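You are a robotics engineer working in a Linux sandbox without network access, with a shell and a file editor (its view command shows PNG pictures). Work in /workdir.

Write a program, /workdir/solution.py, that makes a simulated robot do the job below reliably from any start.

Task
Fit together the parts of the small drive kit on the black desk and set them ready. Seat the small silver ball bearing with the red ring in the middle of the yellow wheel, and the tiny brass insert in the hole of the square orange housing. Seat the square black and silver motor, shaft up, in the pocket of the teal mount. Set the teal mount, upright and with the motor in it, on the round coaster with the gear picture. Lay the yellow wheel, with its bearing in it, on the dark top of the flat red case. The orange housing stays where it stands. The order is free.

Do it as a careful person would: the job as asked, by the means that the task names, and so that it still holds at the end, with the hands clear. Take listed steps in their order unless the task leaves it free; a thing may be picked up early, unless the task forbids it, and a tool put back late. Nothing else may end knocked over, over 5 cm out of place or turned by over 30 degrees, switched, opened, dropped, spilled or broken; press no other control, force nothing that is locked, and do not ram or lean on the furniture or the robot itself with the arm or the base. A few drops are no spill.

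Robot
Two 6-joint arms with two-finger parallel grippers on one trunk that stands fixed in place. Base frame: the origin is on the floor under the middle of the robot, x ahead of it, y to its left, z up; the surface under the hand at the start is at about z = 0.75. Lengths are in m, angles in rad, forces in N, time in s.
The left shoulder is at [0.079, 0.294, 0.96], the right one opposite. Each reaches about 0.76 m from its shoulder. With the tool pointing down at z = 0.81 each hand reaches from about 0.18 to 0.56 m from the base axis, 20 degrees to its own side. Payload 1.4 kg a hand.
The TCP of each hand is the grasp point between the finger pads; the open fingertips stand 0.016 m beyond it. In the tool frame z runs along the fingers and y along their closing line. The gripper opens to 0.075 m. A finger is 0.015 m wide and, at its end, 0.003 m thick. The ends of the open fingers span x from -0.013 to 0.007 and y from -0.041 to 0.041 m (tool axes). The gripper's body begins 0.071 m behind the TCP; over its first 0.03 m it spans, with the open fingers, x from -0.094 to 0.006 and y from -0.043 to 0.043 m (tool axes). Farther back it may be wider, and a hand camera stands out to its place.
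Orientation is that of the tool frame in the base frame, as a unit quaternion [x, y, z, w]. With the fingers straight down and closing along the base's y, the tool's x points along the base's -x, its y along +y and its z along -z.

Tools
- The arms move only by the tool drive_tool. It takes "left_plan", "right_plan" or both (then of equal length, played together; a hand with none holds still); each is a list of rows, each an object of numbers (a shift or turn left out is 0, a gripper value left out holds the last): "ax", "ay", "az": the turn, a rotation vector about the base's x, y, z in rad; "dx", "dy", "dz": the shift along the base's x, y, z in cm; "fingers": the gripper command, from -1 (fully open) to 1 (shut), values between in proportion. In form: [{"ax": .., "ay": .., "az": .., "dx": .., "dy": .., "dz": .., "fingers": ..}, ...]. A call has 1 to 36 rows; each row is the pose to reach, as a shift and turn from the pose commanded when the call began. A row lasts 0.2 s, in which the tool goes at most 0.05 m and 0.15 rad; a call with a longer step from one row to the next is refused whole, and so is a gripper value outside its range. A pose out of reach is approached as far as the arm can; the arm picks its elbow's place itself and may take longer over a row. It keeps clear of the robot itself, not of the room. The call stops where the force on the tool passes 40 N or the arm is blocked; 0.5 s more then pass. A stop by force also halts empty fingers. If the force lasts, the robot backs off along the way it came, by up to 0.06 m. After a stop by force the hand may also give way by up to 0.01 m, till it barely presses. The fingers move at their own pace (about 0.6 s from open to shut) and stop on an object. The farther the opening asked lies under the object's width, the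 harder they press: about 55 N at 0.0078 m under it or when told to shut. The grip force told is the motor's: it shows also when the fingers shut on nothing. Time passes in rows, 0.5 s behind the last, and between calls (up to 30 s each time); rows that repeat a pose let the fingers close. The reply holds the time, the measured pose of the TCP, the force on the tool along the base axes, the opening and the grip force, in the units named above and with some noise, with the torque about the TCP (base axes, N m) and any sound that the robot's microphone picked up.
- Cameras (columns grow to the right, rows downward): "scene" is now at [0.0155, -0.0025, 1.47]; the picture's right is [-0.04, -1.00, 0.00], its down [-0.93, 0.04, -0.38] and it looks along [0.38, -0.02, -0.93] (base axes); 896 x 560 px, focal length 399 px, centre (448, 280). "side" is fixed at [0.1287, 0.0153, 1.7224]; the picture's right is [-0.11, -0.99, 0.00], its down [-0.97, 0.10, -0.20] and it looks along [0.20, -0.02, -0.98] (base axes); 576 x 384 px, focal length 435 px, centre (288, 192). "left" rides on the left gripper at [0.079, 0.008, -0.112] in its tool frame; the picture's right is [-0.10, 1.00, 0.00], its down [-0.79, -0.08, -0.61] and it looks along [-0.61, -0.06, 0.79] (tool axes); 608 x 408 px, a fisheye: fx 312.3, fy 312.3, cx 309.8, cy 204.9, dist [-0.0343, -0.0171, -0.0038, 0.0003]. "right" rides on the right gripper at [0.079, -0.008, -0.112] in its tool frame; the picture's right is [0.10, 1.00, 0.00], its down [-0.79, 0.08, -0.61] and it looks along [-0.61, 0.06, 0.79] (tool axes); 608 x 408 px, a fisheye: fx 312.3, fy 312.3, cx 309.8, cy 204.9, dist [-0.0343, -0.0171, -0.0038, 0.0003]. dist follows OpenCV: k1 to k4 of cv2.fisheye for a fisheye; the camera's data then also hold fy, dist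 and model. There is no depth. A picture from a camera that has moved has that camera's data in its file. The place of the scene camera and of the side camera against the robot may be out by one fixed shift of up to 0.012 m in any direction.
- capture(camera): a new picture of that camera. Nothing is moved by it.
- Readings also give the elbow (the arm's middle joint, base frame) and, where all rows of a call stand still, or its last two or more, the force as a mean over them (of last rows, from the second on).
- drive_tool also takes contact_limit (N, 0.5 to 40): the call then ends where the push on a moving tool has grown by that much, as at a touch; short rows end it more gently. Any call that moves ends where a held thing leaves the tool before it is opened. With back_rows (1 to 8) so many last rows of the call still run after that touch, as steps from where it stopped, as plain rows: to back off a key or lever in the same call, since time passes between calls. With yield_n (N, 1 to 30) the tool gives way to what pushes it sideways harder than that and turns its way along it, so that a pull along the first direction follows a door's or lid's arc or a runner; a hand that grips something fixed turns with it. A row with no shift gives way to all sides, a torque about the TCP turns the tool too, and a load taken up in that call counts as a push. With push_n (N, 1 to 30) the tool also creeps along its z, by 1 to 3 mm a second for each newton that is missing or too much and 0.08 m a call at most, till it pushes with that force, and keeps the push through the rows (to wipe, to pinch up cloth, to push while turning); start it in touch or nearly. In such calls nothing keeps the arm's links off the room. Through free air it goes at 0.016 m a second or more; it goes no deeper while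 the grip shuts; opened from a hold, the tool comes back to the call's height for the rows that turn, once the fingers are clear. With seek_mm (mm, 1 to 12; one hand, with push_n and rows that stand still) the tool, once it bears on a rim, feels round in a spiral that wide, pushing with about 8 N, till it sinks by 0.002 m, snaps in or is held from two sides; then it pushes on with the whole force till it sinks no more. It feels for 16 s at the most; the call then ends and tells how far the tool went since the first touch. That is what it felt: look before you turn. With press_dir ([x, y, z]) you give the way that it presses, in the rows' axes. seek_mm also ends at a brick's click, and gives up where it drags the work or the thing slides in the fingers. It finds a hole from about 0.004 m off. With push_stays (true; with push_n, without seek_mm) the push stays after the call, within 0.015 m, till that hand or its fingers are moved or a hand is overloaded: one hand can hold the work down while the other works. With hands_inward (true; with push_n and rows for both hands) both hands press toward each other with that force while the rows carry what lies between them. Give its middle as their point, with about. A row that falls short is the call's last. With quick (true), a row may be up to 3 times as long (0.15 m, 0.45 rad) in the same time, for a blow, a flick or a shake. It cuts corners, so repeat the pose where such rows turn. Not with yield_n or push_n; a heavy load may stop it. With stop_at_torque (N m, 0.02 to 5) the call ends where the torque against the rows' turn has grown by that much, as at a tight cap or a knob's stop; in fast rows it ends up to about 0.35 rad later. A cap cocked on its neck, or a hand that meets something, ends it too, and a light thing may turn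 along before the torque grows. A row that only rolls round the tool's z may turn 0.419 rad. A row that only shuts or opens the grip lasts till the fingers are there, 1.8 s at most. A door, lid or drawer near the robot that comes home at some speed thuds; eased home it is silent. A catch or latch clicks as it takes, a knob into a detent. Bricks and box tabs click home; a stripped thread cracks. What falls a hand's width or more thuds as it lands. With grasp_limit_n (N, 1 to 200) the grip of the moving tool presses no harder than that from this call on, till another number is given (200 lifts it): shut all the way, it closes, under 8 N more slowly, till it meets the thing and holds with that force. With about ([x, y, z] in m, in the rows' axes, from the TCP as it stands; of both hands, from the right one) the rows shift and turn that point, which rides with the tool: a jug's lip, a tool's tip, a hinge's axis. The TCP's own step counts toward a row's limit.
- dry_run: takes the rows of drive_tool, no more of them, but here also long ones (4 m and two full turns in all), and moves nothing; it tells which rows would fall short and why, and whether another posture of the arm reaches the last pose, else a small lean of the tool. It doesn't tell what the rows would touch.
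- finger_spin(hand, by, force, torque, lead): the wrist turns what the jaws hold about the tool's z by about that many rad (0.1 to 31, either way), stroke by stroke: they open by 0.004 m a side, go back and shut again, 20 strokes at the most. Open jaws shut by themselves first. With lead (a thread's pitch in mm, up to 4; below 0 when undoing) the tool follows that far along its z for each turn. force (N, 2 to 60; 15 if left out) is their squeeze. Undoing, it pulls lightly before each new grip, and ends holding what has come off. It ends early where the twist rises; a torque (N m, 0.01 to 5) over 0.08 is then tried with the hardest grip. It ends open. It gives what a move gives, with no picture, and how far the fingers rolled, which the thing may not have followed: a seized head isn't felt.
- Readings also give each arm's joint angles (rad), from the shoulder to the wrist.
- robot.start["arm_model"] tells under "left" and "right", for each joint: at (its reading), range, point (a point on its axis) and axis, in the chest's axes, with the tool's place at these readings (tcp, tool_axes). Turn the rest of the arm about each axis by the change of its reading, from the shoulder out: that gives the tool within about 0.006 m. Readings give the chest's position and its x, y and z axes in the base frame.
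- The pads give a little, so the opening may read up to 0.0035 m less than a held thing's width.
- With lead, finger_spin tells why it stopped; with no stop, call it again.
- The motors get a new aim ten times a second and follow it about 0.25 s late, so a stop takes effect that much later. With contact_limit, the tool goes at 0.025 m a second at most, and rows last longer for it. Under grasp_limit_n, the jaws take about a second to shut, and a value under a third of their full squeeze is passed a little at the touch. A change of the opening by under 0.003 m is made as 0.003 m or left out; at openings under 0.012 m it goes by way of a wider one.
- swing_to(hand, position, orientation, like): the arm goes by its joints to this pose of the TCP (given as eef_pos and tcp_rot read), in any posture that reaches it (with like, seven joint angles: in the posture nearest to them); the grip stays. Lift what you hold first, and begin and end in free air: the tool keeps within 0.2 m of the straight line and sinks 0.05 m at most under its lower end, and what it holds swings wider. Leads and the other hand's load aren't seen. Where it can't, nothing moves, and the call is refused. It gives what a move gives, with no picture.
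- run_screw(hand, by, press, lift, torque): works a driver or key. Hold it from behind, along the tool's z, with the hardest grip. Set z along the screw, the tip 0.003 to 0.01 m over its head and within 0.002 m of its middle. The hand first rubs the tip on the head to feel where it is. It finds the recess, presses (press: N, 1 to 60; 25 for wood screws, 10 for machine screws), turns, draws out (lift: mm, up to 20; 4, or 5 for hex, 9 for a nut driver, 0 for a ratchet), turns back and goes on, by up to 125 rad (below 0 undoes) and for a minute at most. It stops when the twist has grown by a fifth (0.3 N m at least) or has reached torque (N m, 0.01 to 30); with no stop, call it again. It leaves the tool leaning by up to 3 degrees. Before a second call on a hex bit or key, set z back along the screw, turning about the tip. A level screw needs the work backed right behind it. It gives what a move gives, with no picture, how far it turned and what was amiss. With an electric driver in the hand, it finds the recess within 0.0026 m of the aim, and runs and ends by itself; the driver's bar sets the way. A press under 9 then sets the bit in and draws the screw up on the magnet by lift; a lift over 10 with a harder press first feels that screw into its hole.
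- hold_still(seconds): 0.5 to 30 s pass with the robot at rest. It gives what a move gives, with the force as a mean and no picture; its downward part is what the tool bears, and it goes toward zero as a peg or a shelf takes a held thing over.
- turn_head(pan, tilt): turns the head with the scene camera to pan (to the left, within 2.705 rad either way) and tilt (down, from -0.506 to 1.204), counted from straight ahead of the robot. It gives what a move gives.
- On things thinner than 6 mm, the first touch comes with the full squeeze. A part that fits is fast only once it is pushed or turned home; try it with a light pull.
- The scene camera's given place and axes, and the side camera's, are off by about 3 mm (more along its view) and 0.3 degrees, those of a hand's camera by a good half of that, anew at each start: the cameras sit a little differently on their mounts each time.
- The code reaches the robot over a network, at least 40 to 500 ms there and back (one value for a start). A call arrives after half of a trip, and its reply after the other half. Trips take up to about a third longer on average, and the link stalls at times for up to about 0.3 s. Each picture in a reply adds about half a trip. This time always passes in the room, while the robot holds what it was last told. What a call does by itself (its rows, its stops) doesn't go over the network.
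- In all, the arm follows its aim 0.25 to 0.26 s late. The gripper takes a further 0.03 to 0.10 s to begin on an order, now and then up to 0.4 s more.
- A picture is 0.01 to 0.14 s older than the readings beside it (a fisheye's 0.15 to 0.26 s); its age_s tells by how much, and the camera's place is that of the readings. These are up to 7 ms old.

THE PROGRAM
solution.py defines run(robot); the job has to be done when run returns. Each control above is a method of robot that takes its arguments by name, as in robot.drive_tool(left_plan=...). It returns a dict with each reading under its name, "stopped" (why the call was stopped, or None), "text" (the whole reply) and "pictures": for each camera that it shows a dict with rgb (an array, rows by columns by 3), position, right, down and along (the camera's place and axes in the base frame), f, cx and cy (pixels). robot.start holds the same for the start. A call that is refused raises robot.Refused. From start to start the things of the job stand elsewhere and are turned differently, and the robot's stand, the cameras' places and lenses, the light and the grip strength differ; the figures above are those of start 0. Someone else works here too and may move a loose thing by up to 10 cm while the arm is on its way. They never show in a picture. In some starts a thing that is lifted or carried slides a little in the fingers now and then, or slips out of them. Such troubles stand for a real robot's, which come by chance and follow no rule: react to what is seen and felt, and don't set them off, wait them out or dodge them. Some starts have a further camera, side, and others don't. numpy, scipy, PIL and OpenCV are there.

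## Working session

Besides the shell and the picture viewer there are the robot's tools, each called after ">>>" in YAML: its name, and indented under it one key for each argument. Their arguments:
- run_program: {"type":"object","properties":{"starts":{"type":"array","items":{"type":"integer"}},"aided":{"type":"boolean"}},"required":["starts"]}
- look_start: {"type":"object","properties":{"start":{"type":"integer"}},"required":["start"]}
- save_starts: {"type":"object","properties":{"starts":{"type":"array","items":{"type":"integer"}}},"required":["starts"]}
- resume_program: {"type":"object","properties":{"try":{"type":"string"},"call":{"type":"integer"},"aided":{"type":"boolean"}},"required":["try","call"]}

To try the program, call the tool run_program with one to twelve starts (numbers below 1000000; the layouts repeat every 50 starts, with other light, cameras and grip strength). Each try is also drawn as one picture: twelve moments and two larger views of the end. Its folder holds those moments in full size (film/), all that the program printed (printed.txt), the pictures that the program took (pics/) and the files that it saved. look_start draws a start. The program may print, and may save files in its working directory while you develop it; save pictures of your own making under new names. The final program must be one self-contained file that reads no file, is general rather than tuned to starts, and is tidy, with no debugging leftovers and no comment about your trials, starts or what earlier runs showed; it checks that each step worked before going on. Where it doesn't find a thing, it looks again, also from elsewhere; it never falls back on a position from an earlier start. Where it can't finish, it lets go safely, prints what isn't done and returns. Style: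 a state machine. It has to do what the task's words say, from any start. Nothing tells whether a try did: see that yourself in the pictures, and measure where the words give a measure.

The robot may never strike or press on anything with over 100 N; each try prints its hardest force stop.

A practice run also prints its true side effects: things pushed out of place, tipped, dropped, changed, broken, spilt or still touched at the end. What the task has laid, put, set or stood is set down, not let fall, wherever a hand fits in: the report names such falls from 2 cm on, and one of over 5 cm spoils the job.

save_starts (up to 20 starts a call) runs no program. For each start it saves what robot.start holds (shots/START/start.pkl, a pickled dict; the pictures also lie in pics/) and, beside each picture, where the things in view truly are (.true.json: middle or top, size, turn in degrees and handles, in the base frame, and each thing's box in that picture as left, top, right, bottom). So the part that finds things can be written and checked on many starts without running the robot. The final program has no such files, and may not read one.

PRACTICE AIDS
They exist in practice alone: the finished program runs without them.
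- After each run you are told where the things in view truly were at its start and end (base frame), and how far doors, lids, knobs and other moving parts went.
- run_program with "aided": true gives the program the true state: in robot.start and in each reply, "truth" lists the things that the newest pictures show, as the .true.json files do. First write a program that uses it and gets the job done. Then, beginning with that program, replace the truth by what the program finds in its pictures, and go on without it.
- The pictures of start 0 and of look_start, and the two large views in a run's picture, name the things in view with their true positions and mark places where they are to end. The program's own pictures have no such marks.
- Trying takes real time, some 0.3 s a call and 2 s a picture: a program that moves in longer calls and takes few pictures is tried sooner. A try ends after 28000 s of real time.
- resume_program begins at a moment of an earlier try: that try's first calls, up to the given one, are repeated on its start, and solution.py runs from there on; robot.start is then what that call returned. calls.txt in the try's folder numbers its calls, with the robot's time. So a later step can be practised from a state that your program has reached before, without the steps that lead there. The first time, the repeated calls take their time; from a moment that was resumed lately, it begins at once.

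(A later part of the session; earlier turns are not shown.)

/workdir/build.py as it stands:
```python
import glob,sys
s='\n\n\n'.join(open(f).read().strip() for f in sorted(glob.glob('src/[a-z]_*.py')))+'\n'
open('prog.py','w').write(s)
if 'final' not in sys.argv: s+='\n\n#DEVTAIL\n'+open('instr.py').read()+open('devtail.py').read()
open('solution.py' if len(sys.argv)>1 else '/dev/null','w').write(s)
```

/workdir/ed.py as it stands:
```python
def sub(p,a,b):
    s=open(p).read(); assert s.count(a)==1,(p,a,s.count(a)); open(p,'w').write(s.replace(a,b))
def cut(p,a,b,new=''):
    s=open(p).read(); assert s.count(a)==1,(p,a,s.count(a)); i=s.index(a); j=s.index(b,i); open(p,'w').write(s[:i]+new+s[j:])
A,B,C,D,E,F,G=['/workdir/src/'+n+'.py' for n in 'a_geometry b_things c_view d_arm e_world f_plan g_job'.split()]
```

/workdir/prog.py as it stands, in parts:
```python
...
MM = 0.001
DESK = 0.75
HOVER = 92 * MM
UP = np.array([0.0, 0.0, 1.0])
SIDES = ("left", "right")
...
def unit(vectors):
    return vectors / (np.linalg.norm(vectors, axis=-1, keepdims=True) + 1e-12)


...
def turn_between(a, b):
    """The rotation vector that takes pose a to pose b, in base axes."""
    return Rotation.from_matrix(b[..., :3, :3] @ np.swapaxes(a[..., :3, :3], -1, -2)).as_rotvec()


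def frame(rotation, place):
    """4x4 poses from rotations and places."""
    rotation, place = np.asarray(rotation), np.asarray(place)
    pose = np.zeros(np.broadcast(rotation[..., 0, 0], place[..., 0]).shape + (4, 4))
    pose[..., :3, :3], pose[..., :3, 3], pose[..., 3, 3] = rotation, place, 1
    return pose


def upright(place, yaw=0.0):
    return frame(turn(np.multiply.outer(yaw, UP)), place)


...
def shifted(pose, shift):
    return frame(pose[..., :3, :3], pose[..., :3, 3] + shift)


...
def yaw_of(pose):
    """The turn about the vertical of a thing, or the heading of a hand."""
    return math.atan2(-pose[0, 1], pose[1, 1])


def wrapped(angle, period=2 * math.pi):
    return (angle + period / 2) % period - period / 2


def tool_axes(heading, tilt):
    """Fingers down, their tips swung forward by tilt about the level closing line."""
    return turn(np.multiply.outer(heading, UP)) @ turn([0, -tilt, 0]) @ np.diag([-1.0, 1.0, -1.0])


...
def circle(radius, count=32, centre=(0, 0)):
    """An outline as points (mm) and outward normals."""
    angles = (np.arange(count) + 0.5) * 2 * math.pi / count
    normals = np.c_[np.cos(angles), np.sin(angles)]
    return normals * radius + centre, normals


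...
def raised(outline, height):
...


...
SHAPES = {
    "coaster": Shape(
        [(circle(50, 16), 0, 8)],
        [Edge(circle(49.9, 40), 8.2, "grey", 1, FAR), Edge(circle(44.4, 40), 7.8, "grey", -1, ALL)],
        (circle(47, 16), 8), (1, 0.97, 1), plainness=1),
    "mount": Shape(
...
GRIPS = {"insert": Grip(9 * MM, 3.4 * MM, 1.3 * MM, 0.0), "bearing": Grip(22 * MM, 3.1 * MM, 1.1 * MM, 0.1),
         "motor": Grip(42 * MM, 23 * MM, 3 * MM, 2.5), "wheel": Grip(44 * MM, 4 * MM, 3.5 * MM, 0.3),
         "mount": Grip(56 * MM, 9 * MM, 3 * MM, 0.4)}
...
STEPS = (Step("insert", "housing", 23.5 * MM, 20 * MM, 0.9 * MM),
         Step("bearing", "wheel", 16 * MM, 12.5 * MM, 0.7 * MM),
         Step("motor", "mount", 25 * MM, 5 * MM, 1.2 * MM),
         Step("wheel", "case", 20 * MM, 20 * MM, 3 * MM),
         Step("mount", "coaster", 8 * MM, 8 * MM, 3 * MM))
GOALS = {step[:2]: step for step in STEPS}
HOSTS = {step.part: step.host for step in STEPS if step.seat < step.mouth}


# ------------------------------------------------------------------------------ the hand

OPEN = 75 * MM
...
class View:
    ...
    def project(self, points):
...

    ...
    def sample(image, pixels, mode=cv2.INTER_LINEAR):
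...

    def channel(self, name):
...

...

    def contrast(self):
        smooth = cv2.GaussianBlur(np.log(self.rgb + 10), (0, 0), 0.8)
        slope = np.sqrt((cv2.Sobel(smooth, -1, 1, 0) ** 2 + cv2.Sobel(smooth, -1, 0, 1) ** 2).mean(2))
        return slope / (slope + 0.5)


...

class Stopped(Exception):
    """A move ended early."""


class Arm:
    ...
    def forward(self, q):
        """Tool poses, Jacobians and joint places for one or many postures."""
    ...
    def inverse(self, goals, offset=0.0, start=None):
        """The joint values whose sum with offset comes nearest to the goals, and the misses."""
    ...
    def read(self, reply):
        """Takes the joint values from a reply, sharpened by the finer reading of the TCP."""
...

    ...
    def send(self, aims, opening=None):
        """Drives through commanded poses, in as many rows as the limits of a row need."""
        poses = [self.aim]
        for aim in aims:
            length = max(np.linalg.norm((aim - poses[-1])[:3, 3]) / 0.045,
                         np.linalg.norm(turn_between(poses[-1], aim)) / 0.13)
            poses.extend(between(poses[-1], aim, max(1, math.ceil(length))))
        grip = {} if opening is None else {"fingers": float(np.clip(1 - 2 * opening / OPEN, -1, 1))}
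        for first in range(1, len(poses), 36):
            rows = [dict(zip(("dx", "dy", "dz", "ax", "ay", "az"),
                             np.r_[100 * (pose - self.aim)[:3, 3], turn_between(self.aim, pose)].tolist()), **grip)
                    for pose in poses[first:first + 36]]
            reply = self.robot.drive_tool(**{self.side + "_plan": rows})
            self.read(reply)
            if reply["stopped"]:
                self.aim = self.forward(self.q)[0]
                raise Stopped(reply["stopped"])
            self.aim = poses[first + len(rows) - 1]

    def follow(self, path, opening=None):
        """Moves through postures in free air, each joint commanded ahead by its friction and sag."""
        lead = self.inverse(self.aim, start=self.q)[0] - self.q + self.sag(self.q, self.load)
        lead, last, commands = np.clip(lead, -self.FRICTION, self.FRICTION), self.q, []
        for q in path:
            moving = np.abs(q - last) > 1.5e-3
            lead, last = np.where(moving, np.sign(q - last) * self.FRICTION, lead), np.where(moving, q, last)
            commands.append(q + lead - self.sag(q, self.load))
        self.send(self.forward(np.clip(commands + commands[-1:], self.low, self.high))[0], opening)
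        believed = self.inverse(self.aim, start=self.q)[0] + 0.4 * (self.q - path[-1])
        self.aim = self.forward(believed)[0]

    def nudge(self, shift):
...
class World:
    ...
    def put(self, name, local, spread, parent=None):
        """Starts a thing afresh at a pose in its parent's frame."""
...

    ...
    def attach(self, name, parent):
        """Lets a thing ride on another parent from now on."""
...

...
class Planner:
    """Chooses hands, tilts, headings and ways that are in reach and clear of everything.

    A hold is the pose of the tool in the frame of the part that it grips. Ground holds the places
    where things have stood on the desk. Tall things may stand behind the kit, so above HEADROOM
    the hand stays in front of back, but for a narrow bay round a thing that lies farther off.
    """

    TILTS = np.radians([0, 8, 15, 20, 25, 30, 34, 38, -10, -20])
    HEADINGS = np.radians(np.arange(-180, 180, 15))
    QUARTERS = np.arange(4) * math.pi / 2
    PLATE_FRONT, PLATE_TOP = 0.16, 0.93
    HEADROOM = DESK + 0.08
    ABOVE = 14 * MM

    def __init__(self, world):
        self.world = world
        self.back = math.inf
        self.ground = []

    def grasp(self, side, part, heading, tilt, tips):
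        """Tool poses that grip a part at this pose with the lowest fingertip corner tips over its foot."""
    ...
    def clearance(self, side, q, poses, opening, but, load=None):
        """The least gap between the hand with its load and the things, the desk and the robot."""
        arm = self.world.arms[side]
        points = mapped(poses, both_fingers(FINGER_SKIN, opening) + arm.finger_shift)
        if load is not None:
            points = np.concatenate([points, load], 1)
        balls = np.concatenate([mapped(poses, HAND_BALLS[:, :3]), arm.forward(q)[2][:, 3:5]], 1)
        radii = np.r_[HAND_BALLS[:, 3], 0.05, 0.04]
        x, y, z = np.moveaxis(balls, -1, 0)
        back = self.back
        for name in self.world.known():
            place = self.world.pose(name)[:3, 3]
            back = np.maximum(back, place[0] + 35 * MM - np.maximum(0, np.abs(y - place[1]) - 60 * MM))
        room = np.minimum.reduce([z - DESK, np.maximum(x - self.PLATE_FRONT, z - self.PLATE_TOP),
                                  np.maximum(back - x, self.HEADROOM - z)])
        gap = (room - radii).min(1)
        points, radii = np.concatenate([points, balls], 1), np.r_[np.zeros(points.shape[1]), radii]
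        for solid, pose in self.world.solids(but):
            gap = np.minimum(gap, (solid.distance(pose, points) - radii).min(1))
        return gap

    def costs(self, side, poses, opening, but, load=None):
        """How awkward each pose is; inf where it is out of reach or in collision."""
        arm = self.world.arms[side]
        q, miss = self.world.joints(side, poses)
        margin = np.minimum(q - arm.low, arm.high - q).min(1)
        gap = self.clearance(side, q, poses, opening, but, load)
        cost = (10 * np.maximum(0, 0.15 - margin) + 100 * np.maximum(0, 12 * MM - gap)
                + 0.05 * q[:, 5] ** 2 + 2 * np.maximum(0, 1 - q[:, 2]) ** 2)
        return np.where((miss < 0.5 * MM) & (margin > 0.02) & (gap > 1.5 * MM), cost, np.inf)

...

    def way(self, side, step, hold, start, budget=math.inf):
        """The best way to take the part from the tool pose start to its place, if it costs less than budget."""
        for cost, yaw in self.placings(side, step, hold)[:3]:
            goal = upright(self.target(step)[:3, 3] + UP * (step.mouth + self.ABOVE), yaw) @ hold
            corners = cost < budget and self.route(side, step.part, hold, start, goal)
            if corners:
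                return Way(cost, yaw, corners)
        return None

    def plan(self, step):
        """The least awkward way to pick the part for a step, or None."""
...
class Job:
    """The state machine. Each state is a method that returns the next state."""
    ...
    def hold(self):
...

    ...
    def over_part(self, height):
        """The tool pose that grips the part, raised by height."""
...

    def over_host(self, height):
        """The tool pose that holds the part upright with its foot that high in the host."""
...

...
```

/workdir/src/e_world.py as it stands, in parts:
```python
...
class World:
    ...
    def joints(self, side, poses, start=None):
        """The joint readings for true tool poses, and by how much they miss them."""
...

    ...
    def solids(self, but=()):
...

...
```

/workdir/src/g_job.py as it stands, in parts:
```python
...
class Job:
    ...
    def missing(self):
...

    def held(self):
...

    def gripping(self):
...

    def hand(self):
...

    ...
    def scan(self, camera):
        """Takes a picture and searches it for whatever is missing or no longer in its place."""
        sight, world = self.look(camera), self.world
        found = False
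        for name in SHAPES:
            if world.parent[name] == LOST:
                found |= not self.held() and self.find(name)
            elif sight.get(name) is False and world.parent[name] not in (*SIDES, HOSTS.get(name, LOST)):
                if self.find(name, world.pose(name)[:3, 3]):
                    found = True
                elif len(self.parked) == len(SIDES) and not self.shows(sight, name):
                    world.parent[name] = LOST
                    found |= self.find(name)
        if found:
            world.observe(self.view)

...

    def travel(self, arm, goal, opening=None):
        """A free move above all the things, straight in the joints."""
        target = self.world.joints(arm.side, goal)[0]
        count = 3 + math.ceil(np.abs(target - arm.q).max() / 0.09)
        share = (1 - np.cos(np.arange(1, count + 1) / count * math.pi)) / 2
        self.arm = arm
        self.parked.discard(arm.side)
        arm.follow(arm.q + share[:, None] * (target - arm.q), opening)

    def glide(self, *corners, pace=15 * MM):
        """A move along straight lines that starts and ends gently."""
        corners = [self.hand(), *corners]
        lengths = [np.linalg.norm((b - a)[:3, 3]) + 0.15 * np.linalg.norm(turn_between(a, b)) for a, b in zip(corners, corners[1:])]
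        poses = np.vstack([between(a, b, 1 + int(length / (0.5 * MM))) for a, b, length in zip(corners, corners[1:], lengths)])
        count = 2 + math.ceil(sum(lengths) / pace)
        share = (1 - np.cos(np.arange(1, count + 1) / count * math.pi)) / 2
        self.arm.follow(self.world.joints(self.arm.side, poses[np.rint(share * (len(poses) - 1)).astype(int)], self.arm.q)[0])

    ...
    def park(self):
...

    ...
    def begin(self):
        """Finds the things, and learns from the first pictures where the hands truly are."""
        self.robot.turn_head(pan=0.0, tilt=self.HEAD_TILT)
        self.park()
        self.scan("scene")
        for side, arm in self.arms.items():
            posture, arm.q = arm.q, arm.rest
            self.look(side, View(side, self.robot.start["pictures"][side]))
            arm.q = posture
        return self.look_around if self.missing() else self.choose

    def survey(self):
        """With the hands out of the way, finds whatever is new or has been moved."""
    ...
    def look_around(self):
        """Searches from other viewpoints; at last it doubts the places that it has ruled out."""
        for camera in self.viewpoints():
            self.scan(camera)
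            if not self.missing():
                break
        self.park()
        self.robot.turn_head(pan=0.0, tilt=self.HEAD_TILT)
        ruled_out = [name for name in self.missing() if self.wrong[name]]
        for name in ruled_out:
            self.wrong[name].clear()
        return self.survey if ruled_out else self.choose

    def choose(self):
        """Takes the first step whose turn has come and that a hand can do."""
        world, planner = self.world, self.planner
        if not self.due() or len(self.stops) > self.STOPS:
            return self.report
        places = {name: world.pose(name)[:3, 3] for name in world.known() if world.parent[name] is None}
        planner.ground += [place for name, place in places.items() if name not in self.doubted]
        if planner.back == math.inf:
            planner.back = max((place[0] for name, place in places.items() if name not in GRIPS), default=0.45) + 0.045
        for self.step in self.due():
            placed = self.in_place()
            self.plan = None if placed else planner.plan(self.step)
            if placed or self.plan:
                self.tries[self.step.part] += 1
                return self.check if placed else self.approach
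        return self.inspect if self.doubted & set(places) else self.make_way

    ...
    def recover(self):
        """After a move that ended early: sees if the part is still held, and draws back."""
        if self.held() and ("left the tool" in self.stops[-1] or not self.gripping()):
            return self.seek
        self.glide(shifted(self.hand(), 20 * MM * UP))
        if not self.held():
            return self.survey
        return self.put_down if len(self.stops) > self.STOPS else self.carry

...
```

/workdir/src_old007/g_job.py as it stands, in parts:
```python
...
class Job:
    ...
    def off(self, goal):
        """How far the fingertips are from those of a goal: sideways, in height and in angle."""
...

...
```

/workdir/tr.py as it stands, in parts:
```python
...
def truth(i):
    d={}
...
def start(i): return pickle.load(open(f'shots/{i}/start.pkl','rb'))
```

```bash
cd /workdir; cat l3.py; echo ------; cat t6.py; echo -----; cat x8.py; cat exp.sh; echo ----; cat devtail.py; echo; cat instr.py
```

```text
import pickle,cv2,numpy as np,time
from prog import *
from z import grid as G
np.set_printoptions(precision=2,suppress=True,linewidth=200)
D=pickle.load(open('v/lamp.pkl','rb'))
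def globe(view,R,Z,w,c):
    grid=np.stack(np.meshgrid(np.arange(.5,1,.004),np.arange(-.45,.2,.004),Z),-1).reshape(-1,3)
    sight=unit(grid-view.eye); across=unit(np.cross(sight,UP))
    ring=circle(1,32)[1]@np.stack([across,np.cross(sight,across)],1)
    inner,outer=(view.sample(view.channel('grey'),view.project(grid[:,None]+(R+k*MM)*ring)) for k in(-w,w))
    stand=view.sample(view.channel('orange'),view.project(grid[:,None]*(1-UP)+raised(circle(20,12),785)))
    return np.tanh((inner-outer)/c).mean(1)+(inner.min(1)/255+np.tanh(stand.mean(1)/50))/2,grid
for R,w,c in((.11,5,10),(.11,4,10)):
  res=[]
  for d,p,T in D:
    v=View('scene',dict(p,rgb=cv2.imdecode(p['rgb'],1)))
    t=np.array([*T['mouse mat']['centre'][:2]])+[.253,-.555]
    s,g=globe(v,R,.928,w,c); k=s.argmax(); far=np.linalg.norm(g-g[k],axis=1)>.03
    res.append((s[k],s[far].max(),*(g[k,:2]-t)*1000))
  res=np.array(res); print(R,w,c,np.sort(res[:,0])[:5],res[:,1].max(),np.sort(res[:,0]-res[:,1])[:4],res[:,2:].min(0),res[:,2:].max(0))
G([cv2.imdecode(D[k][1]['rgb'],1)[...,::-1][0:300,330:730] for k in np.argsort(res[:,0])[:3]],3,'v/a.png')
------
from prog import *; from tr import *; from t_search import TN,R; import time,sys
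for i in range(int(sys.argv[1]),int(sys.argv[2])):
    r=R(); r.start=start(i); J=Job(r); T=truth(i); W=J.world
    if any(TN[n] not in T for n in SHAPES if n!='insert'): print(i,'missing'); continue
    for n in SHAPES:
        if TN[n] in T: W.put(n,upright([*T[TN[n]]['centre'][:2],.75],np.radians(T[TN[n]]['yaw'])),[0]*6)
    J.planner.back=max(W.pose(n)[0,3] for n in W.local)+.045; out=[]; t0=time.time()
    for s in STEPS:
        if s.part not in W.local: out.append(' '*22); continue
        p=J.planner.plan(s); x=''
        if p:
            J.step,J.plan,J.arm=s,p,J.arms[p.side]
            J.arm.q=W.joints(p.side,J.over_part(0))[0]; e0=J.arm.q[2]; W.attach(s.part,p.side); J.arm.opening=GRIPS[s.part].width
            J.arm.q=W.joints(p.side,shifted(J.hand(),14*MM*UP))[0]
            w=J.planner.way(p.side,s,J.hold(),J.hand()); J.yaw=w.yaw; g=J.over_host(s.mouth+14*MM); rt=w.corners
            x=f' h{np.degrees(wrapped(p.heading)):.0f}>{np.degrees(yaw_of(g)):.0f} e{min(e0,W.joints(p.side,g)[0][2]):.2f} '+(f'r{(rt[2]-g)[2,3]*1000:.0f}' if rt else 'NOROUTE')
        out.append(f'{s.part[:3]} '+(f'{p.side[0]}{np.degrees(p.tilt):3.0f} c{p.cost:.1f}' if p else 'NONE    ')+x)
        W.put(s.part,upright([0,0,s.seat]),[0]*6,s.host)
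    print(i,' | '.join(out),f'{time.time()-t0:.1f}s',flush=True)
-----
STEPS=tuple(s for s in STEPS if s.part in('motor','mount'))
_DROPS={'mount':[72,62,52,44]}
_carry=Job.carry
def carry(J):
    D=_DROPS.get(J.step.part)
    if not D or J.step.host is None: return _carry(J)
    J.look(); way=J.planner.way(J.arm.side,J.step,J.hold(),J.hand())
    if not way: return _carry(J)
    d=D.pop(0)*MM; J.yaw=way.yaw
    J.steer(way.corners[0],6*MM,4*MM)
    if not hasattr(J,'_dir'): J._dir=unit(J.in_target()*(1-UP))
    J.glide(shifted(way.corners[-1],J._dir*d)); J.look()
    print('drop',J.step.part,(J.in_target()*1000).round(1))
    J.arm.load=0; J.arm.grip(release_opening(J.step.part)); J.look()
    raise Stopped('the held thing left the tool')
Job.carry=carry
python build.py; (cat prog.py $1; echo; echo "#DEVTAIL"; cat instr.py devtail.py) > solution.py
----
import pickle as _pk, traceback as _tb
class _Rec:
    def __init__(s, robot):
        s._r = robot; s.start = s.last = robot.start; s.Refused = robot.Refused; s.truth = {}; s.k = 0; s._log = [('start', {}, s._strip(robot.start))]
    def _strip(s, o):
        o = dict(o)
        for t in o.get('truth', []): s.truth[t['name']] = t
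        if o.get('pictures'): o['pictures'] = {c: dict(p, rgb=cv2.imencode('.png', p['rgb'])[1]) for c, p in o['pictures'].items()}
        return o
    def __getattr__(s, n):
        def f(**kw):
            s.k += 1
            try: o = getattr(s._r, n)(**kw)
            except s._r.Refused as e:
                s._log.append((n, kw, {'refused': str(e)})); raise
            if n != 'capture': s.last = o
            s._log.append((n, kw, s._strip(o))); return o
        return f
def run(robot):
    r = _Rec(robot); out = open('trace.txt', 'w')
    try:
        J = Job(r); _instrument(globals(), J, r, lambda l, t: print(t, file=out, flush=True)); J.run()
    except Exception: _tb.print_exc()
    finally: _pk.dump(r._log, open('log.pkl', 'wb'))

_TN={'wheel':'idler wheel','housing':'sensor housing','mount':'motor mount','coaster':'coaster','case':'memory card case','bearing':'ball bearing','insert':'threaded insert','motor':'stepper motor'}
def _instrument(G,J,F,say,onlook=None):
    """G: module globals; F has k, last, truth"""
    import numpy as np, types, time
    M=types.SimpleNamespace(**G); W=J.world
    fm=lambda v:'['+' '.join(f'{x:.1f}' for x in np.ravel(v))+']'
    names=list(M.Job.__dict__); states=names[names.index('begin'):names.index('report')+1]
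    for n in states:
        def wrap(n,f):
            def g():
                x=f' {J.plan.side} tilt {np.degrees(J.plan.tilt):.0f} head {np.degrees(J.plan.heading):.0f} cost {J.plan.cost:.2f} -> {J.step.host}' if n=='approach' else ''
                say(0,f'[{F.k} t={F.last["clock"]:.0f} cpu={time.process_time():.0f}] {n} {J.step.part if J.step else ""}{x}')
                return f()
            g.__name__=n
            return g
        setattr(J,n,wrap(n,getattr(J,n)))
    observe=W.observe
    def ob(view,*x,**k):
        s=observe(view,*x,**k); t=f'   {F.k} {view.camera[:5]} '+' '.join((n[:3] if ok else '!'+n[:3].upper()) for n,ok in s.items())
        kn=W.known()
        if J.step and view.camera in M.SIDES and J.step.part in kn and J.step.host in kn:
            p,h=J.step.part,J.step.host; sd=view.camera; H=W.pose(sd); tip=M.mapped(H,M.TIP+J.arms[sd].finger_shift)[0]
            Rh=M.turn(M.yaw_of(H)*M.UP)
            if W.parent[p]==sd or W.parent[p]==h:
                L=W.relative(p,sd); P=W.pose(p); t+=f' | p-h {fm((P[:3,3]-W.pose(h)[:3,3])@Rh*1000)} lean {fm(np.degrees(P[:3,2]@Rh)[:2])}'
                if M.SHAPES[p].period: t+=f' yaw {np.degrees(M.wrapped(M.yaw_of(P)-M.yaw_of(W.pose(h)),np.pi/2)):.1f}'
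                if W.parent[p]==sd: t+=f' in {fm((L[:3,3]-J.arms[sd].finger_shift)*1000)} w {J.arms[sd].opening*1000:.1f}'
                else: t+=f' tip-p {fm((tip-P[:3,3])@Rh*1000)}'
                if _TN[p] in F.truth and _TN[h] in F.truth:
                    T=F.truth[_TN[p]]; t+=f' TRUE {fm((np.array(T["centre"])-[*F.truth[_TN[h]]["centre"][:2],.75+T["size"][2]/2])@Rh*1000)}'
            else: t+=f' | tip-p {fm((tip-W.pose(p)[:3,3])@Rh*1000)} fs {fm(J.arms[sd].finger_shift*1000)}'
        say(1,t)
        if onlook: onlook(M,J,F,s,view)
        return s
    W.observe=ob
    search=W.search
    def se(view,name,*x,**k):
        r=search(view,name,*x,**k)
        if r[1] is not None:
            T=F.truth.get(_TN[name]); say(1,f'     search {name} {r[0]:.2f} {fm(r[1][:3,3]*1000)}'+(f' true {fm(np.array(T["centre"])*1000)}' if T else ''))
        return r
    W.search=se
    for arm in J.arms.values():
        def wrap(arm,name,f):
            def g(*x,**k):
                tip=lambda q:M.mapped(arm.forward(np.array(q))[0],M.TIP)[0]*1000
                p0=tip(arm.q)
                try: f(*x,**k)
                except M.Stopped as e: say(0,f'      {F.k} {name} STOPPED {e}'); raise
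                t=f'n{len(x[0])} err {fm(tip(arm.q)-tip(x[0][-1]))}' if name=='follow' else fm(np.array(x[0])*(1 if name=='press' else 1000))
                say(2,f'      {F.k} {name} {t} went {fm(tip(arm.q)-p0)} F{fm(F.last.get(arm.side+"_mean force",F.last[arm.side+"_wrist_force"]))} w {arm.opening*1000:.1f}')
            return g
        for name in ('follow','nudge','grip'):
            setattr(arm,name,wrap(arm,name,getattr(arm,name)))
```

View /workdir/start0/pics/000_scene.png

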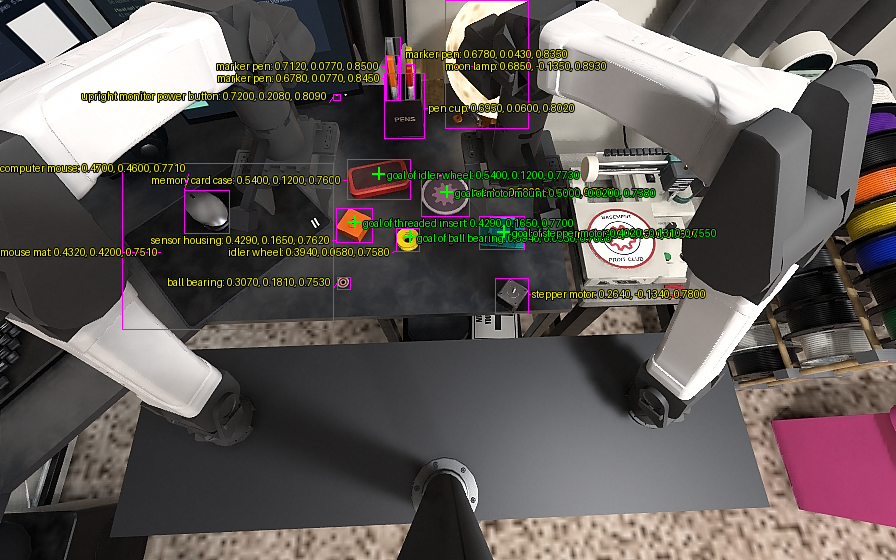

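```bash
cd /workdir; cp -r src src_025; cat > e10.py <<'EOF'
from ed import *
sub(D,'''class Stopped(Exception):
    """A move ended early."""
''','''SLIP = "left the tool"


class Stopped(Exception):
    """A move ended early."""
''')
sub(D,'''            reply = self.robot.drive_tool(**{self.side + "_plan": rows})
            self.read(reply)
            if reply["stopped"]:
                self.aim = self.forward(self.q)[0]
                raise Stopped(reply["stopped"])
            self.aim = poses[first + len(rows) - 1]
''','''            before, reply = self.opening, self.robot.drive_tool(**{self.side + "_plan": rows})
            self.read(reply)
            self.aim = self.forward(self.q)[0] if reply["stopped"] else poses[first + len(rows) - 1]
            if opening is None and self.opening < before - 3 * MM:
                raise Stopped(SLIP)
            if reply["stopped"]:
                raise Stopped(reply["stopped"])
''')
sub(D,'''        believed = self.inverse(self.aim, start=self.q)[0] + 0.4 * (self.q - path[-1])
        self.aim = self.forward(believed)[0]
''','''        believed = self.inverse(self.aim, start=self.q)[0] + 0.4 * np.clip(self.q - path[-1], -0.02, 0.02)
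        self.aim = self.forward(believed)[0]
        if np.linalg.norm((self.forward(self.q)[0] - self.forward(path[-1])[0])[:3, 3]) > 18 * MM:
            raise Stopped("something holds the hand back")
''')
sub(B,'''HOSTS = {step.part: step.host for step in STEPS if step.seat < step.mouth}
''','''HOSTS = {step.part: step.host for step in STEPS if step.seat < step.mouth}

# The bright globe of the lamp behind the kit: its radius and the height of its middle.
LAMP_RADIUS, LAMP_HEIGHT = 110 * MM, DESK + 178 * MM
''')
sub(C,'''    def contrast(self):
''','''    def lamp(self):
        """The middle of a bright globe on a wooden stand, or None."""
        grid = np.stack(np.meshgrid(np.arange(0.45, 1, 0.004), np.arange(-0.5, 0.3, 0.004), LAMP_HEIGHT), -1).reshape(-1, 3)
        sight = unit(grid - self.eye)
        across = unit(np.cross(sight, UP))
        ring = circle(1)[1] @ np.stack([across, np.cross(sight, across)], 1)
        inner, outer = (self.sample(self.channel("grey"), self.project(grid[:, None] + (LAMP_RADIUS + more) * ring))
                        for more in (-5 * MM, 5 * MM))
        stand = self.sample(self.channel("orange"), self.project(grid[:, None] + raised(circle(20, 12), -143)))
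        score = np.tanh((inner - outer) / 10).mean(1) + (inner.min(1) / 255 + np.tanh(stand.mean(1) / 50)) / 2
        return grid[score.argmax()] if score.max() > 1.3 else None

    def contrast(self):
''')
sub(F,'''    where things have stood on the desk. Tall things may stand behind the kit, so above HEADROOM
    the hand stays in front of back, but for a narrow bay round a thing that lies farther off.
''','''    where things have stood on the desk, bumps the poses where a hand has met something. The lamp
    stands in a row of tall things behind the kit; the hand stays clear of it and in front of back.
''')
sub(F,'''    HEADROOM = DESK + 0.08
''','')
sub(F,'''        self.back = math.inf
        self.ground = []
''','''        self.lamp, self.back = None, math.inf
        self.ground, self.bumps = [], []
''')
cut(F,'''        x, y, z = np.moveaxis(balls, -1, 0)
''','''        for solid, pose in self.world.solids(but):
            gap''','''        x, _, z = np.moveaxis(balls, -1, 0)
        room = np.minimum.reduce([z - DESK, np.maximum(x - self.PLATE_FRONT, z - self.PLATE_TOP), self.back - x])
        gap = (room - radii).min(1)
        points, radii = np.concatenate([points, balls], 1), np.r_[np.zeros(points.shape[1]), radii]
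        if self.lamp is not None:
            beside = np.linalg.norm((points - self.lamp)[..., :2], axis=-1) - LAMP_RADIUS - 10 * MM
            gap = np.minimum(gap, (beside - radii).min(1))
''')
sub(F,'''        return np.where((miss < 0.5 * MM) & (margin > 0.02)''','''        for bump in self.bumps:
            cost += np.maximum(0, 1 - remoteness(bump, poses) / 0.1)
        return np.where((miss < 0.5 * MM) & (margin > 0.02)''')
sub(A,'''def frame(rotation, place):
''','''def remoteness(a, b):
    """How far apart two poses are, with a turn counted as the way of a point 0.15 m off."""
    return np.linalg.norm((b - a)[..., :3, 3], axis=-1) + 0.15 * np.linalg.norm(turn_between(a, b), axis=-1)


def eased(count):
    """Shares of a way, up to 1, that start and end gently."""
    return (1 - np.cos(np.arange(1, count + 1) / count * math.pi)) / 2


def frame(rotation, place):
''')
sub(F,'''    def way(self, side, step, hold, start, budget=math.inf):
''','''    def swing(self, side, goal):
        """Postures that take the empty hand to a goal: straight in the joints, or drawn in to pass something."""
        arm, target = self.world.arms[side], self.world.joints(side, goal)[0]
        share = eased(3 + math.ceil(np.abs(target - arm.q).max() / 0.09))[:, None]
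        straight = arm.q + share * (target - arm.q)
        bow = np.sin(share * math.pi) * (arm.rest - straight) * [0, 1, 1, 1, 0, 0]
        return min((straight + depth * bow for depth in (0, 0.25, 0.5, 0.75, 1)), key=lambda path: np.maximum(
            0, 20 * MM - self.clearance(side, path, self.world.hand(side, path), OPEN, ())).sum().round(3))

    def way(self, side, step, hold, start, budget=math.inf):
''')
cut(G,'''    def travel(self, arm, goal, opening=None):
''','''    def glide(''','''    def travel(self, arm, goal):
        """A free move of the open hand above all the things."""
        self.arm = arm
        self.parked.discard(arm.side)
        arm.follow(self.planner.swing(arm.side, goal), OPEN)

''')
s=open(G).read()
import re
n=len(re.findall(r'(self\.travel\(.*), OPEN\)',s)); s=re.sub(r'(self\.travel\(.*), OPEN\)',r'\1)',s); print(n); open(G,'w').write(s)
sub(G,'''        lengths = [np.linalg.norm((b - a)[:3, 3]) + 0.15 * np.linalg.norm(turn_between(a, b)) for a, b in zip(corners, corners[1:])]
''','''        lengths = [remoteness(a, b) for a, b in zip(corners, corners[1:])]
''')
sub(G,'''        count = 2 + math.ceil(sum(lengths) / pace)
        share = (1 - np.cos(np.arange(1, count + 1) / count * math.pi)) / 2
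''','''        share = eased(2 + math.ceil(sum(lengths) / pace))
''')
sub(G,'''        found = False
        for name in SHAPES:
''','''        found = False
        if camera == "scene" and self.planner.lamp is None:
            self.planner.lamp = self.view.lamp()
        for name in SHAPES:
''')
sub(G,'''        if planner.back == math.inf:
            planner.back = max((place[0] for name, place in places.items() if name not in GRIPS), default=0.45) + 0.045
''','''        planner.back = max(place[0] for place in places.values()) + 0.06 if planner.lamp is None else planner.lamp[0] - 0.045
''')
sub(G,'''        if self.held() and ("left the tool" in self.stops[-1] or not self.gripping()):
            return self.seek
''','''        if self.held() and (SLIP in self.stops[-1] or not self.gripping()):
            return self.seek
        self.planner.bumps.append(self.hand())
''')
sub(G,'''        return self.look_around if self.missing() else self.choose

    def survey''','''        return self.look_around if self.missing() or self.planner.lamp is None else self.choose

    def survey''')
sub(G,'''            if not self.missing():
                break
        self.park()
''','''            if not self.missing() and (self.planner.lamp is not None or camera in SIDES):
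                break
        self.park()
''')
EOF
PYTHONPATH=. python e10.py && python build.py && cat tr.py t_search.py | head -40; grep -n "travel(" src/g_job.py
```

```text
4
import json,glob,pickle,numpy as np
def truth(i):
    d={}
    for f in glob.glob(f'shots/{i}/pics/*.true.json'):
        for t in json.load(open(f))['things']:
            d.setdefault(t['name'],t)
    return d
def start(i): return pickle.load(open(f'shots/{i}/start.pkl','rb'))
import sys,time,pickle; from prog import *; from tr import *
TN={'wheel':'idler wheel','housing':'sensor housing','mount':'motor mount','coaster':'coaster','case':'memory card case','bearing':'ball bearing','insert':'threaded insert','motor':'stepper motor'}
class R: pass
def test(st,cam,pic,T,label):
    r=R(); r.start=st; W=World({h:Arm(r,h) for h in SIDES}); v=View(cam,pic); W.aim_camera(v); t0=time.time(); out=[]
    for n in SHAPES:
        p=W.search(v,n,(0.45,0.0),0.36); t=T.get(TN[n])
        if p is None: out.append(f'{n[:4]} ----- '+('?' if t is None else '!')); continue
        W.put(n,p,[.02,.02,0,0,0,.1])
        e=np.hypot(*(p[:2,3]-t['centre'][:2]))*1000 if t else -1
        ey=np.degrees(wrapped(yaw_of(p)-np.radians(t['yaw']),SHAPES[n].period)) if t and SHAPES[n].period else 0
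        out.append(f'{n[:4]} {W.last_score:.2f} {e:.0f}'+(f'/{ey:.0f}' if abs(ey)>6 else '')+('**' if e>20 else ''))
    seen=W.observe(v)
    print(label,' | '.join(out),f'{time.time()-t0:.1f}s',[n for n in W.local if not seen.get(n)])
if __name__=='__main__':
  for s in (3,5,10,16,23,29):
    L=pickle.load(open(f'runs/005_start{s}/log.pkl','rb'))
    for e in L:
        if e['kind']=='cap' and e['c'] in('scene','side'): test(L[0]['o'],e['c'],e['o']['pictures'][e['c']],{t['name']:t for t in e['o']['truth']},f"{s} {e['c']}")
145:                self.travel(self.arms[side], frame(tool_axes(0, tilt), (x, sign * y, DESK + 0.13)))
151:    def travel(self, arm, goal):
210:                self.travel(self.arm, frame(tool_axes(0, 0), self.PARK[side]))
221:            self.travel(self.arms[side], views[side][1])
311:        self.travel(self.arm, self.over_part(HOVER - GRIPS[part].tips))
```

```bash
cd /workdir; export OMP_NUM_THREADS=1 OPENBLAS_NUM_THREADS=1; cat > e11.py <<'EOF'
from ed import *
sub(G,'''            if not self.missing() and (self.planner.lamp is not None or camera in SIDES):
''','''            if not self.missing() and self.planner.lamp is not None:
''')
EOF
PYTHONPATH=. python e11.py && python build.py
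cat > t6.py <<'EOF'
from prog import *; from tr import *; from t_search import TN,R; import time,sys
for i in range(int(sys.argv[1]),int(sys.argv[2])):
    r=R(); r.start=start(i); J=Job(r); T=truth(i); W=J.world
    if any(TN[n] not in T for n in SHAPES if n!='insert'): print(i,'missing'); continue
    for n in SHAPES:
        if TN[n] in T: W.put(n,upright([*T[TN[n]]['centre'][:2],.75],np.radians(T[TN[n]]['yaw'])),[0]*6)
    J.planner.lamp=np.array([*T['mouse mat']['centre'][:2],LAMP_HEIGHT])+[.253,-.555,0]
    J.planner.back=J.planner.lamp[0]-.045; out=[]; t0=time.time()
    for s in STEPS:
        if s.part not in W.local: out.append(' '*22); continue
        p=J.planner.plan(s); x=''
        if p:
            J.step,J.plan,J.arm=s,p,J.arms[p.side]
            J.arm.q=W.joints(p.side,frame(tool_axes(0,0),J.PARK[p.side]))[0]
            path=J.planner.swing(p.side,J.over_part(HOVER-GRIPS[s.part].tips)); sh=eased(len(path))[:,None]; st=J.arm.q+sh*(path[-1]-J.arm.q)
            g0,g1=[J.planner.clearance(p.side,q,W.hand(p.side,q),OPEN,()).min()*1000 for q in(st,path)]
            J.arm.q=W.joints(p.side,J.over_part(0))[0]; e0=J.arm.q[2]; W.attach(s.part,p.side); J.arm.opening=GRIPS[s.part].width
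            J.arm.q=W.joints(p.side,shifted(J.hand(),14*MM*UP))[0]
            w=J.planner.way(p.side,s,J.hold(),J.hand()); J.yaw=w.yaw; g=J.over_host(s.mouth+14*MM); rt=w.corners
            x=f' h{np.degrees(wrapped(p.heading)):.0f}>{np.degrees(yaw_of(g)):.0f}'+(f' G{g0:.0f}/{g1:.0f}' if g0<15 else '')
        out.append(f'{s.part[:3]} '+(f'{p.side[0]}{np.degrees(p.tilt):3.0f} c{p.cost:.1f}' if p else 'NONE    ')+x)
        W.put(s.part,upright([0,0,s.seat]),[0]*6,s.host)
    print(i,f'L{J.planner.lamp[0]:.2f}',' | '.join(out),f'{time.time()-t0:.0f}s',flush=True)
EOF
(timeout 500 python t6.py 0 20 > v/t6a.txt 2>&1 &) ; timeout 500 python t6.py 20 40 > v/t6b.txt 2>&1; sleep 15; cat v/t6a.txt v/t6b.txt
```

```text
0 L0.69 ins l  0 c0.2 h-75>-27 | bea l  0 c0.2 h-30>-31 | mot r  0 c0.2 h51>-7 | whe l  0 c0.3 h-45>-127 | mou r 15 c0.6 h83>30 2s
Traceback (most recent call last):
  File "/workdir/t6.py", line 7, in <module>
    J.planner.lamp=np.array([*T['mouse mat']['centre'][:2],LAMP_HEIGHT])+[.253,-.555,0]
                              ~^^^^^^^^^^^^^
KeyError: 'mouse mat'
20 L0.79 ins l  0 c0.3 h-120>-30 | bea l 20 c0.5 h-15>-21 | mot r  0 c0.3 h-40>36 | whe l  0 c0.4 h-15>98 | mou l 34 c0.9 h-54>-30 2s
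21 L0.73 ins l  0 c0.2 h-15>22 | bea l 20 c0.5 h0>-34 | mot r  0 c0.2 h25>71 | whe l 25 c0.6 h-45>-27 | mou r 20 c0.6 h71>30 3s
22 L0.79 ins l  0 c0.3 h-120>-31 | bea l 25 c0.6 h-15>-31 | mot r  0 c0.2 h54>73 | whe l 34 c0.8 h-15>-20 | mou r 30 c0.8 h73>30 3s
23 L0.73 ins l  0 c0.2 h-90>-49 | bea l  0 c0.2 h-30>-38 | mot r  0 c0.3 h102>70 | whe l 25 c0.6 h-30>-30 | mou r 20 c0.7 h-20>30 2s
Traceback (most recent call last):
  File "/workdir/t6.py", line 7, in <module>
    J.planner.lamp=np.array([*T['mouse mat']['centre'][:2],LAMP_HEIGHT])+[.253,-.555,0]
                              ~^^^^^^^^^^^^^
KeyError: 'mouse mat'
```

```bash
cd /workdir; export OMP_NUM_THREADS=1 OPENBLAS_NUM_THREADS=1; python - <<'EOF'
from tr import *
import collections
off=collections.defaultdict(list)
for i in range(40):
    T=truth(i)
    if 'mouse mat' in T:
        for n in T: off[n].append(np.array(T[n]['centre'][:2])-T['mouse mat']['centre'][:2]-[.253,-.555])
for n,v in off.items():
    v=np.array(v); print(n,len(v),v.min(0).round(3),v.max(0).round(3))
print([ (i,[n for n in truth(i) if n not in('idler wheel','sensor housing','motor mount','coaster','memory card case','ball bearing','threaded insert','stepper motor')]) for i in range(40) if 'mouse mat' not in truth(i)])
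EOF
```

```text
ball bearing 37 [-0.378  0.142] [-0.164  0.323]
idler wheel 37 [-0.424  0.163] [-0.291  0.314]
threaded insert 28 [-0.365  0.108] [-0.178  0.322]
sensor housing 37 [-0.419  0.086] [-0.256  0.3  ]
stepper motor 37 [-0.425 -0.092] [-0.211  0.119]
motor mount 37 [-0.411 -0.031] [-0.283  0.199]
coaster 37 [-0.273  0.014] [-0.185  0.122]
memory card case 37 [-0.215  0.236] [-0.138  0.287]
mouse mat 37 [-0.253  0.555] [-0.253  0.555]
computer mouse 34 [-0.215  0.595] [-0.215  0.595]
moon lamp 21 [0. 0.] [0. 0.]
marker pen 20 [-0.007  0.178] [-0.007  0.212]
upright monitor power button 6 [0.035 0.343] [0.035 0.343]
pen cup 11 [0.01  0.195] [0.01  0.195]
keyboard enter key 9 [-0.443  0.843] [-0.443  0.843]
keyboard escape key 9 [-0.417  0.873] [-0.417  0.873]
keyboard 9 [-0.513  0.895] [-0.513  0.895]
keyboard space key 9 [-0.585  0.904] [-0.585  0.904]
keyboard shift key 6 [-0.652  0.963] [-0.652  0.963]
wide monitor power button 7 [-0.088  0.706] [-0.088  0.706]
moon lamp power button 9 [-0.047 -0.027] [-0.047 -0.027]
[(1, []), (24, []), (37, [])]
```

```bash
cd /workdir; export OMP_NUM_THREADS=1 OPENBLAS_NUM_THREADS=1; sed -i "s/if any(TN\[n\] not in T for n in SHAPES if n!='insert')/if 'mouse mat' not in T or any(TN[n] not in T for n in SHAPES if n!='insert')/" t6.py
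(timeout 500 python t6.py 1 20 > v/t6a.txt 2>&1 &) ; timeout 500 python t6.py 24 40 > v/t6b.txt 2>&1; sleep 12; cat v/t6a.txt v/t6b.txt
```

```text
1 missing
2 L0.79                        | bea l  0 c0.2 h-90>-28 | mot r 15 c0.5 h58>2 | whe l 38 c0.8 h-15>-22 | mou r 30 c0.8 h92>15 3s
3 L0.69 ins l  0 c0.2 h-30>-37 | bea l  0 c0.2 h0>-40 | mot r  0 c0.2 h11>82 | whe l  0 c0.3 h-45>-106 | mou r  0 c0.3 h-8>90 1s
4 L0.79 ins l  0 c0.4 h-15>76 | bea l  0 c0.2 h-15>-24 | mot r  8 c0.4 h91>70 | whe l 34 c0.8 h-30>-13 | mou r 34 c0.9 h70>30 3s
5 L0.79 ins l 25 c0.6 h0>-43 | bea l  0 c0.2 h0>-23 | mot r  0 c0.2 h9>-4 | whe l 30 c0.7 h-45>-15 | mou r 34 c0.9 h-4>30 3s
6 L0.69 ins l  0 c0.2 h-30>-43 | bea l  0 c0.2 h-15>-35 | mot r  0 c0.2 h57>79 | whe l  0 c0.3 h-15>-119 | mou r  0 c0.3 h79>30 1s
7 L0.69                        | bea l  0 c0.2 h-15>-42 | mot r  0 c0.2 h6>79 | whe l  0 c0.3 h-45>80 | mou l  0 c0.3 h-101>15 1s
8 L0.69 ins l  0 c0.2 h-60>-45 | bea l  0 c0.2 h-15>-14 | mot r  0 c0.2 h17>32 | whe l  0 c0.3 h-30>-108 | mou l  0 c0.5 h32>75 1s
9 L0.69 ins l  0 c0.3 h60>-35 | bea l  0 c0.2 h-15>-47 | mot r  0 c0.2 h46>43 | whe l  0 c0.2 h-45>-90 | mou r  0 c0.4 h-47>60 1s
10 L0.73 ins l  0 c0.2 h30>-22 | bea l  0 c0.2 h30>-19 | mot r  0 c0.2 h55>31 | whe l 25 c0.6 h-15>-19 | mou l 25 c0.7 h-59>-30 2s
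11 L0.79                        | bea l  0 c0.3 h75>-10 | mot r  0 c0.2 h69>74 | whe l 30 c0.8 h0>-10 | mou r 20 c0.6 h-16>30 2s
12 L0.73 ins l  0 c0.2 h-30>17 | bea r  0 c0.2 h15>8 | mot r  0 c0.2 h2>-9 | whe l 25 c0.6 h-60>-32 | mou r 15 c0.6 h81>15 3s
13 L0.69 ins l  0 c0.7 h15>-45 | bea l  0 c0.2 h-15>-30 | mot r  0 c0.2 h32>115 | whe l  0 c0.3 h-30>-93 | mou l  0 c0.3 h-65>15 2s
14 L0.73 ins l  0 c0.2 h-30>-39 | bea l  0 c0.2 h0>-48 | mot r  0 c0.2 h6>23 | whe l 25 c0.6 h-60>-19 | mou r 25 c0.7 h23>30 2s
15 L0.79 ins l  0 c0.2 h-75>-7 | bea l  0 c0.3 h75>-35 | mot r  0 c0.3 h116>-25 | whe l 38 c0.9 h-15>-26 | mou r 30 c0.8 h65>30 3s
16 L0.69 ins l  0 c0.2 h-15>-52 | bea l  0 c0.2 h-30>-27 | mot r  0 c0.3 h118>52 G14/14 | whe l  0 c0.3 h-30>86 | mou r 15 c0.5 h52>30 2s
17 L0.69 ins l  0 c0.2 h-15>-47 | bea l  0 c0.2 h0>-27 | mot r  0 c0.2 h19>50 | whe l  0 c0.3 h-15>-84 | mou l  0 c0.4 h-40>45 1s
18 L0.79                        | bea l  8 c0.3 h0>-14 | mot r  0 c0.2 h-24>-3 | whe l 34 c0.8 h-30>-18 | mou r 20 c0.6 h-3>30 2s
19 L0.79 ins r  0 c0.2 h105>48 | bea l  0 c0.3 h-135>-26 | mot r  0 c0.3 h-26>-7 | whe l 38 c0.9 h-15>-23 | mou r 30 c0.9 h83>30 3s
24 missing
25 L0.73 ins l  0 c0.2 h-30>-83 | bea l  0 c0.2 h-30>-28 | mot r  0 c0.2 h40>10 | whe l 20 c0.6 h-15>-20 | mou l 25 c0.7 h10>-30 2s
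26 L0.79                        | bea l  0 c0.2 h-75>-19 | mot r  0 c0.4 h-79>30 | whe l 30 c0.7 h-15>-23 | mou l 38 c1.0 h-60>-30 3s
27 L0.79 ins l  0 c0.4 h75>-36 | bea l 25 c0.6 h0>-18 | mot r  0 c0.2 h62>51 | whe l 30 c0.7 h-45>-17 | mou r 25 c0.8 h-39>30 3s
28 L0.79                        | bea l  0 c0.3 h75>-30 | mot r  0 c0.3 h89>73 | whe l 30 c0.8 h-15>-13 | mou r 34 c0.9 h-17>30 3s
29 L0.73 ins l  0 c0.2 h-75>-29 | bea l  0 c0.2 h-15>-26 | mot r  0 c0.2 h-23>44 | whe l 25 c0.6 h-45>-27 | mou r  0 c0.4 h-46>-30 2s
30 L0.69 ins l  0 c0.2 h-30>-56 | bea l  0 c0.2 h-45>-34 | mot r  0 c0.2 h2>32 | whe l 20 c0.5 h-60>-27 | mou r  0 c0.3 h32>30 2s
31 L0.73 ins l  0 c0.2 h-15>-40 | bea l  0 c0.2 h-15>-20 | mot r  0 c0.2 h46>16 | whe l 25 c0.6 h-30>-14 | mou r  0 c0.4 h106>-45 2s
32 L0.73 ins l  0 c0.2 h45>-31 | bea l  0 c0.2 h-30>-20 | mot r  0 c0.2 h27>85 | whe l 25 c0.6 h-45>-12 | mou r 25 c0.7 h-5>30 2s
33 L0.69                        | bea l  0 c0.2 h-45>-40 | mot r  0 c0.3 h101>64 | whe l  0 c0.2 h0>44 | mou r  0 c0.3 h-26>45 1s
34 L0.69 ins r  0 c0.2 h90>54 | bea l  0 c0.2 h-15>-47 | mot r  0 c0.2 h-6>68 | whe l 20 c0.6 h-60>-23 | mou r  0 c0.3 h68>30 2s
35 L0.73 ins l  0 c0.2 h-30>-38 | bea l  0 c0.2 h-30>-24 | mot r  0 c0.2 h51>17 | whe l 25 c0.6 h-15>-16 | mou r 25 c0.7 h17>30 2s
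36 L0.69                        | bea l  0 c0.2 h30>-24 | mot r  0 c0.3 h-57>28 | whe l  0 c0.2 h-15>43 | mou l  0 c0.3 h28>-30 1s
37 missing
38 L0.79                        | bea l  0 c0.3 h-105>-19 | mot r 20 c0.6 h-12>-28 | whe l 34 c0.8 h-45>-15 | mou r 30 c0.8 h62>30 2s
39 L0.69 ins l  0 c0.2 h30>-36 G15/15 | bea l  0 c0.2 h-15>-45 | mot r  0 c0.2 h46>48 | whe l 15 c0.5 h-60>-9 | mou r  0 c0.3 h48>60 2s
```

```bash
cd /workdir; python build.py dev
```

```text
(no output)
```

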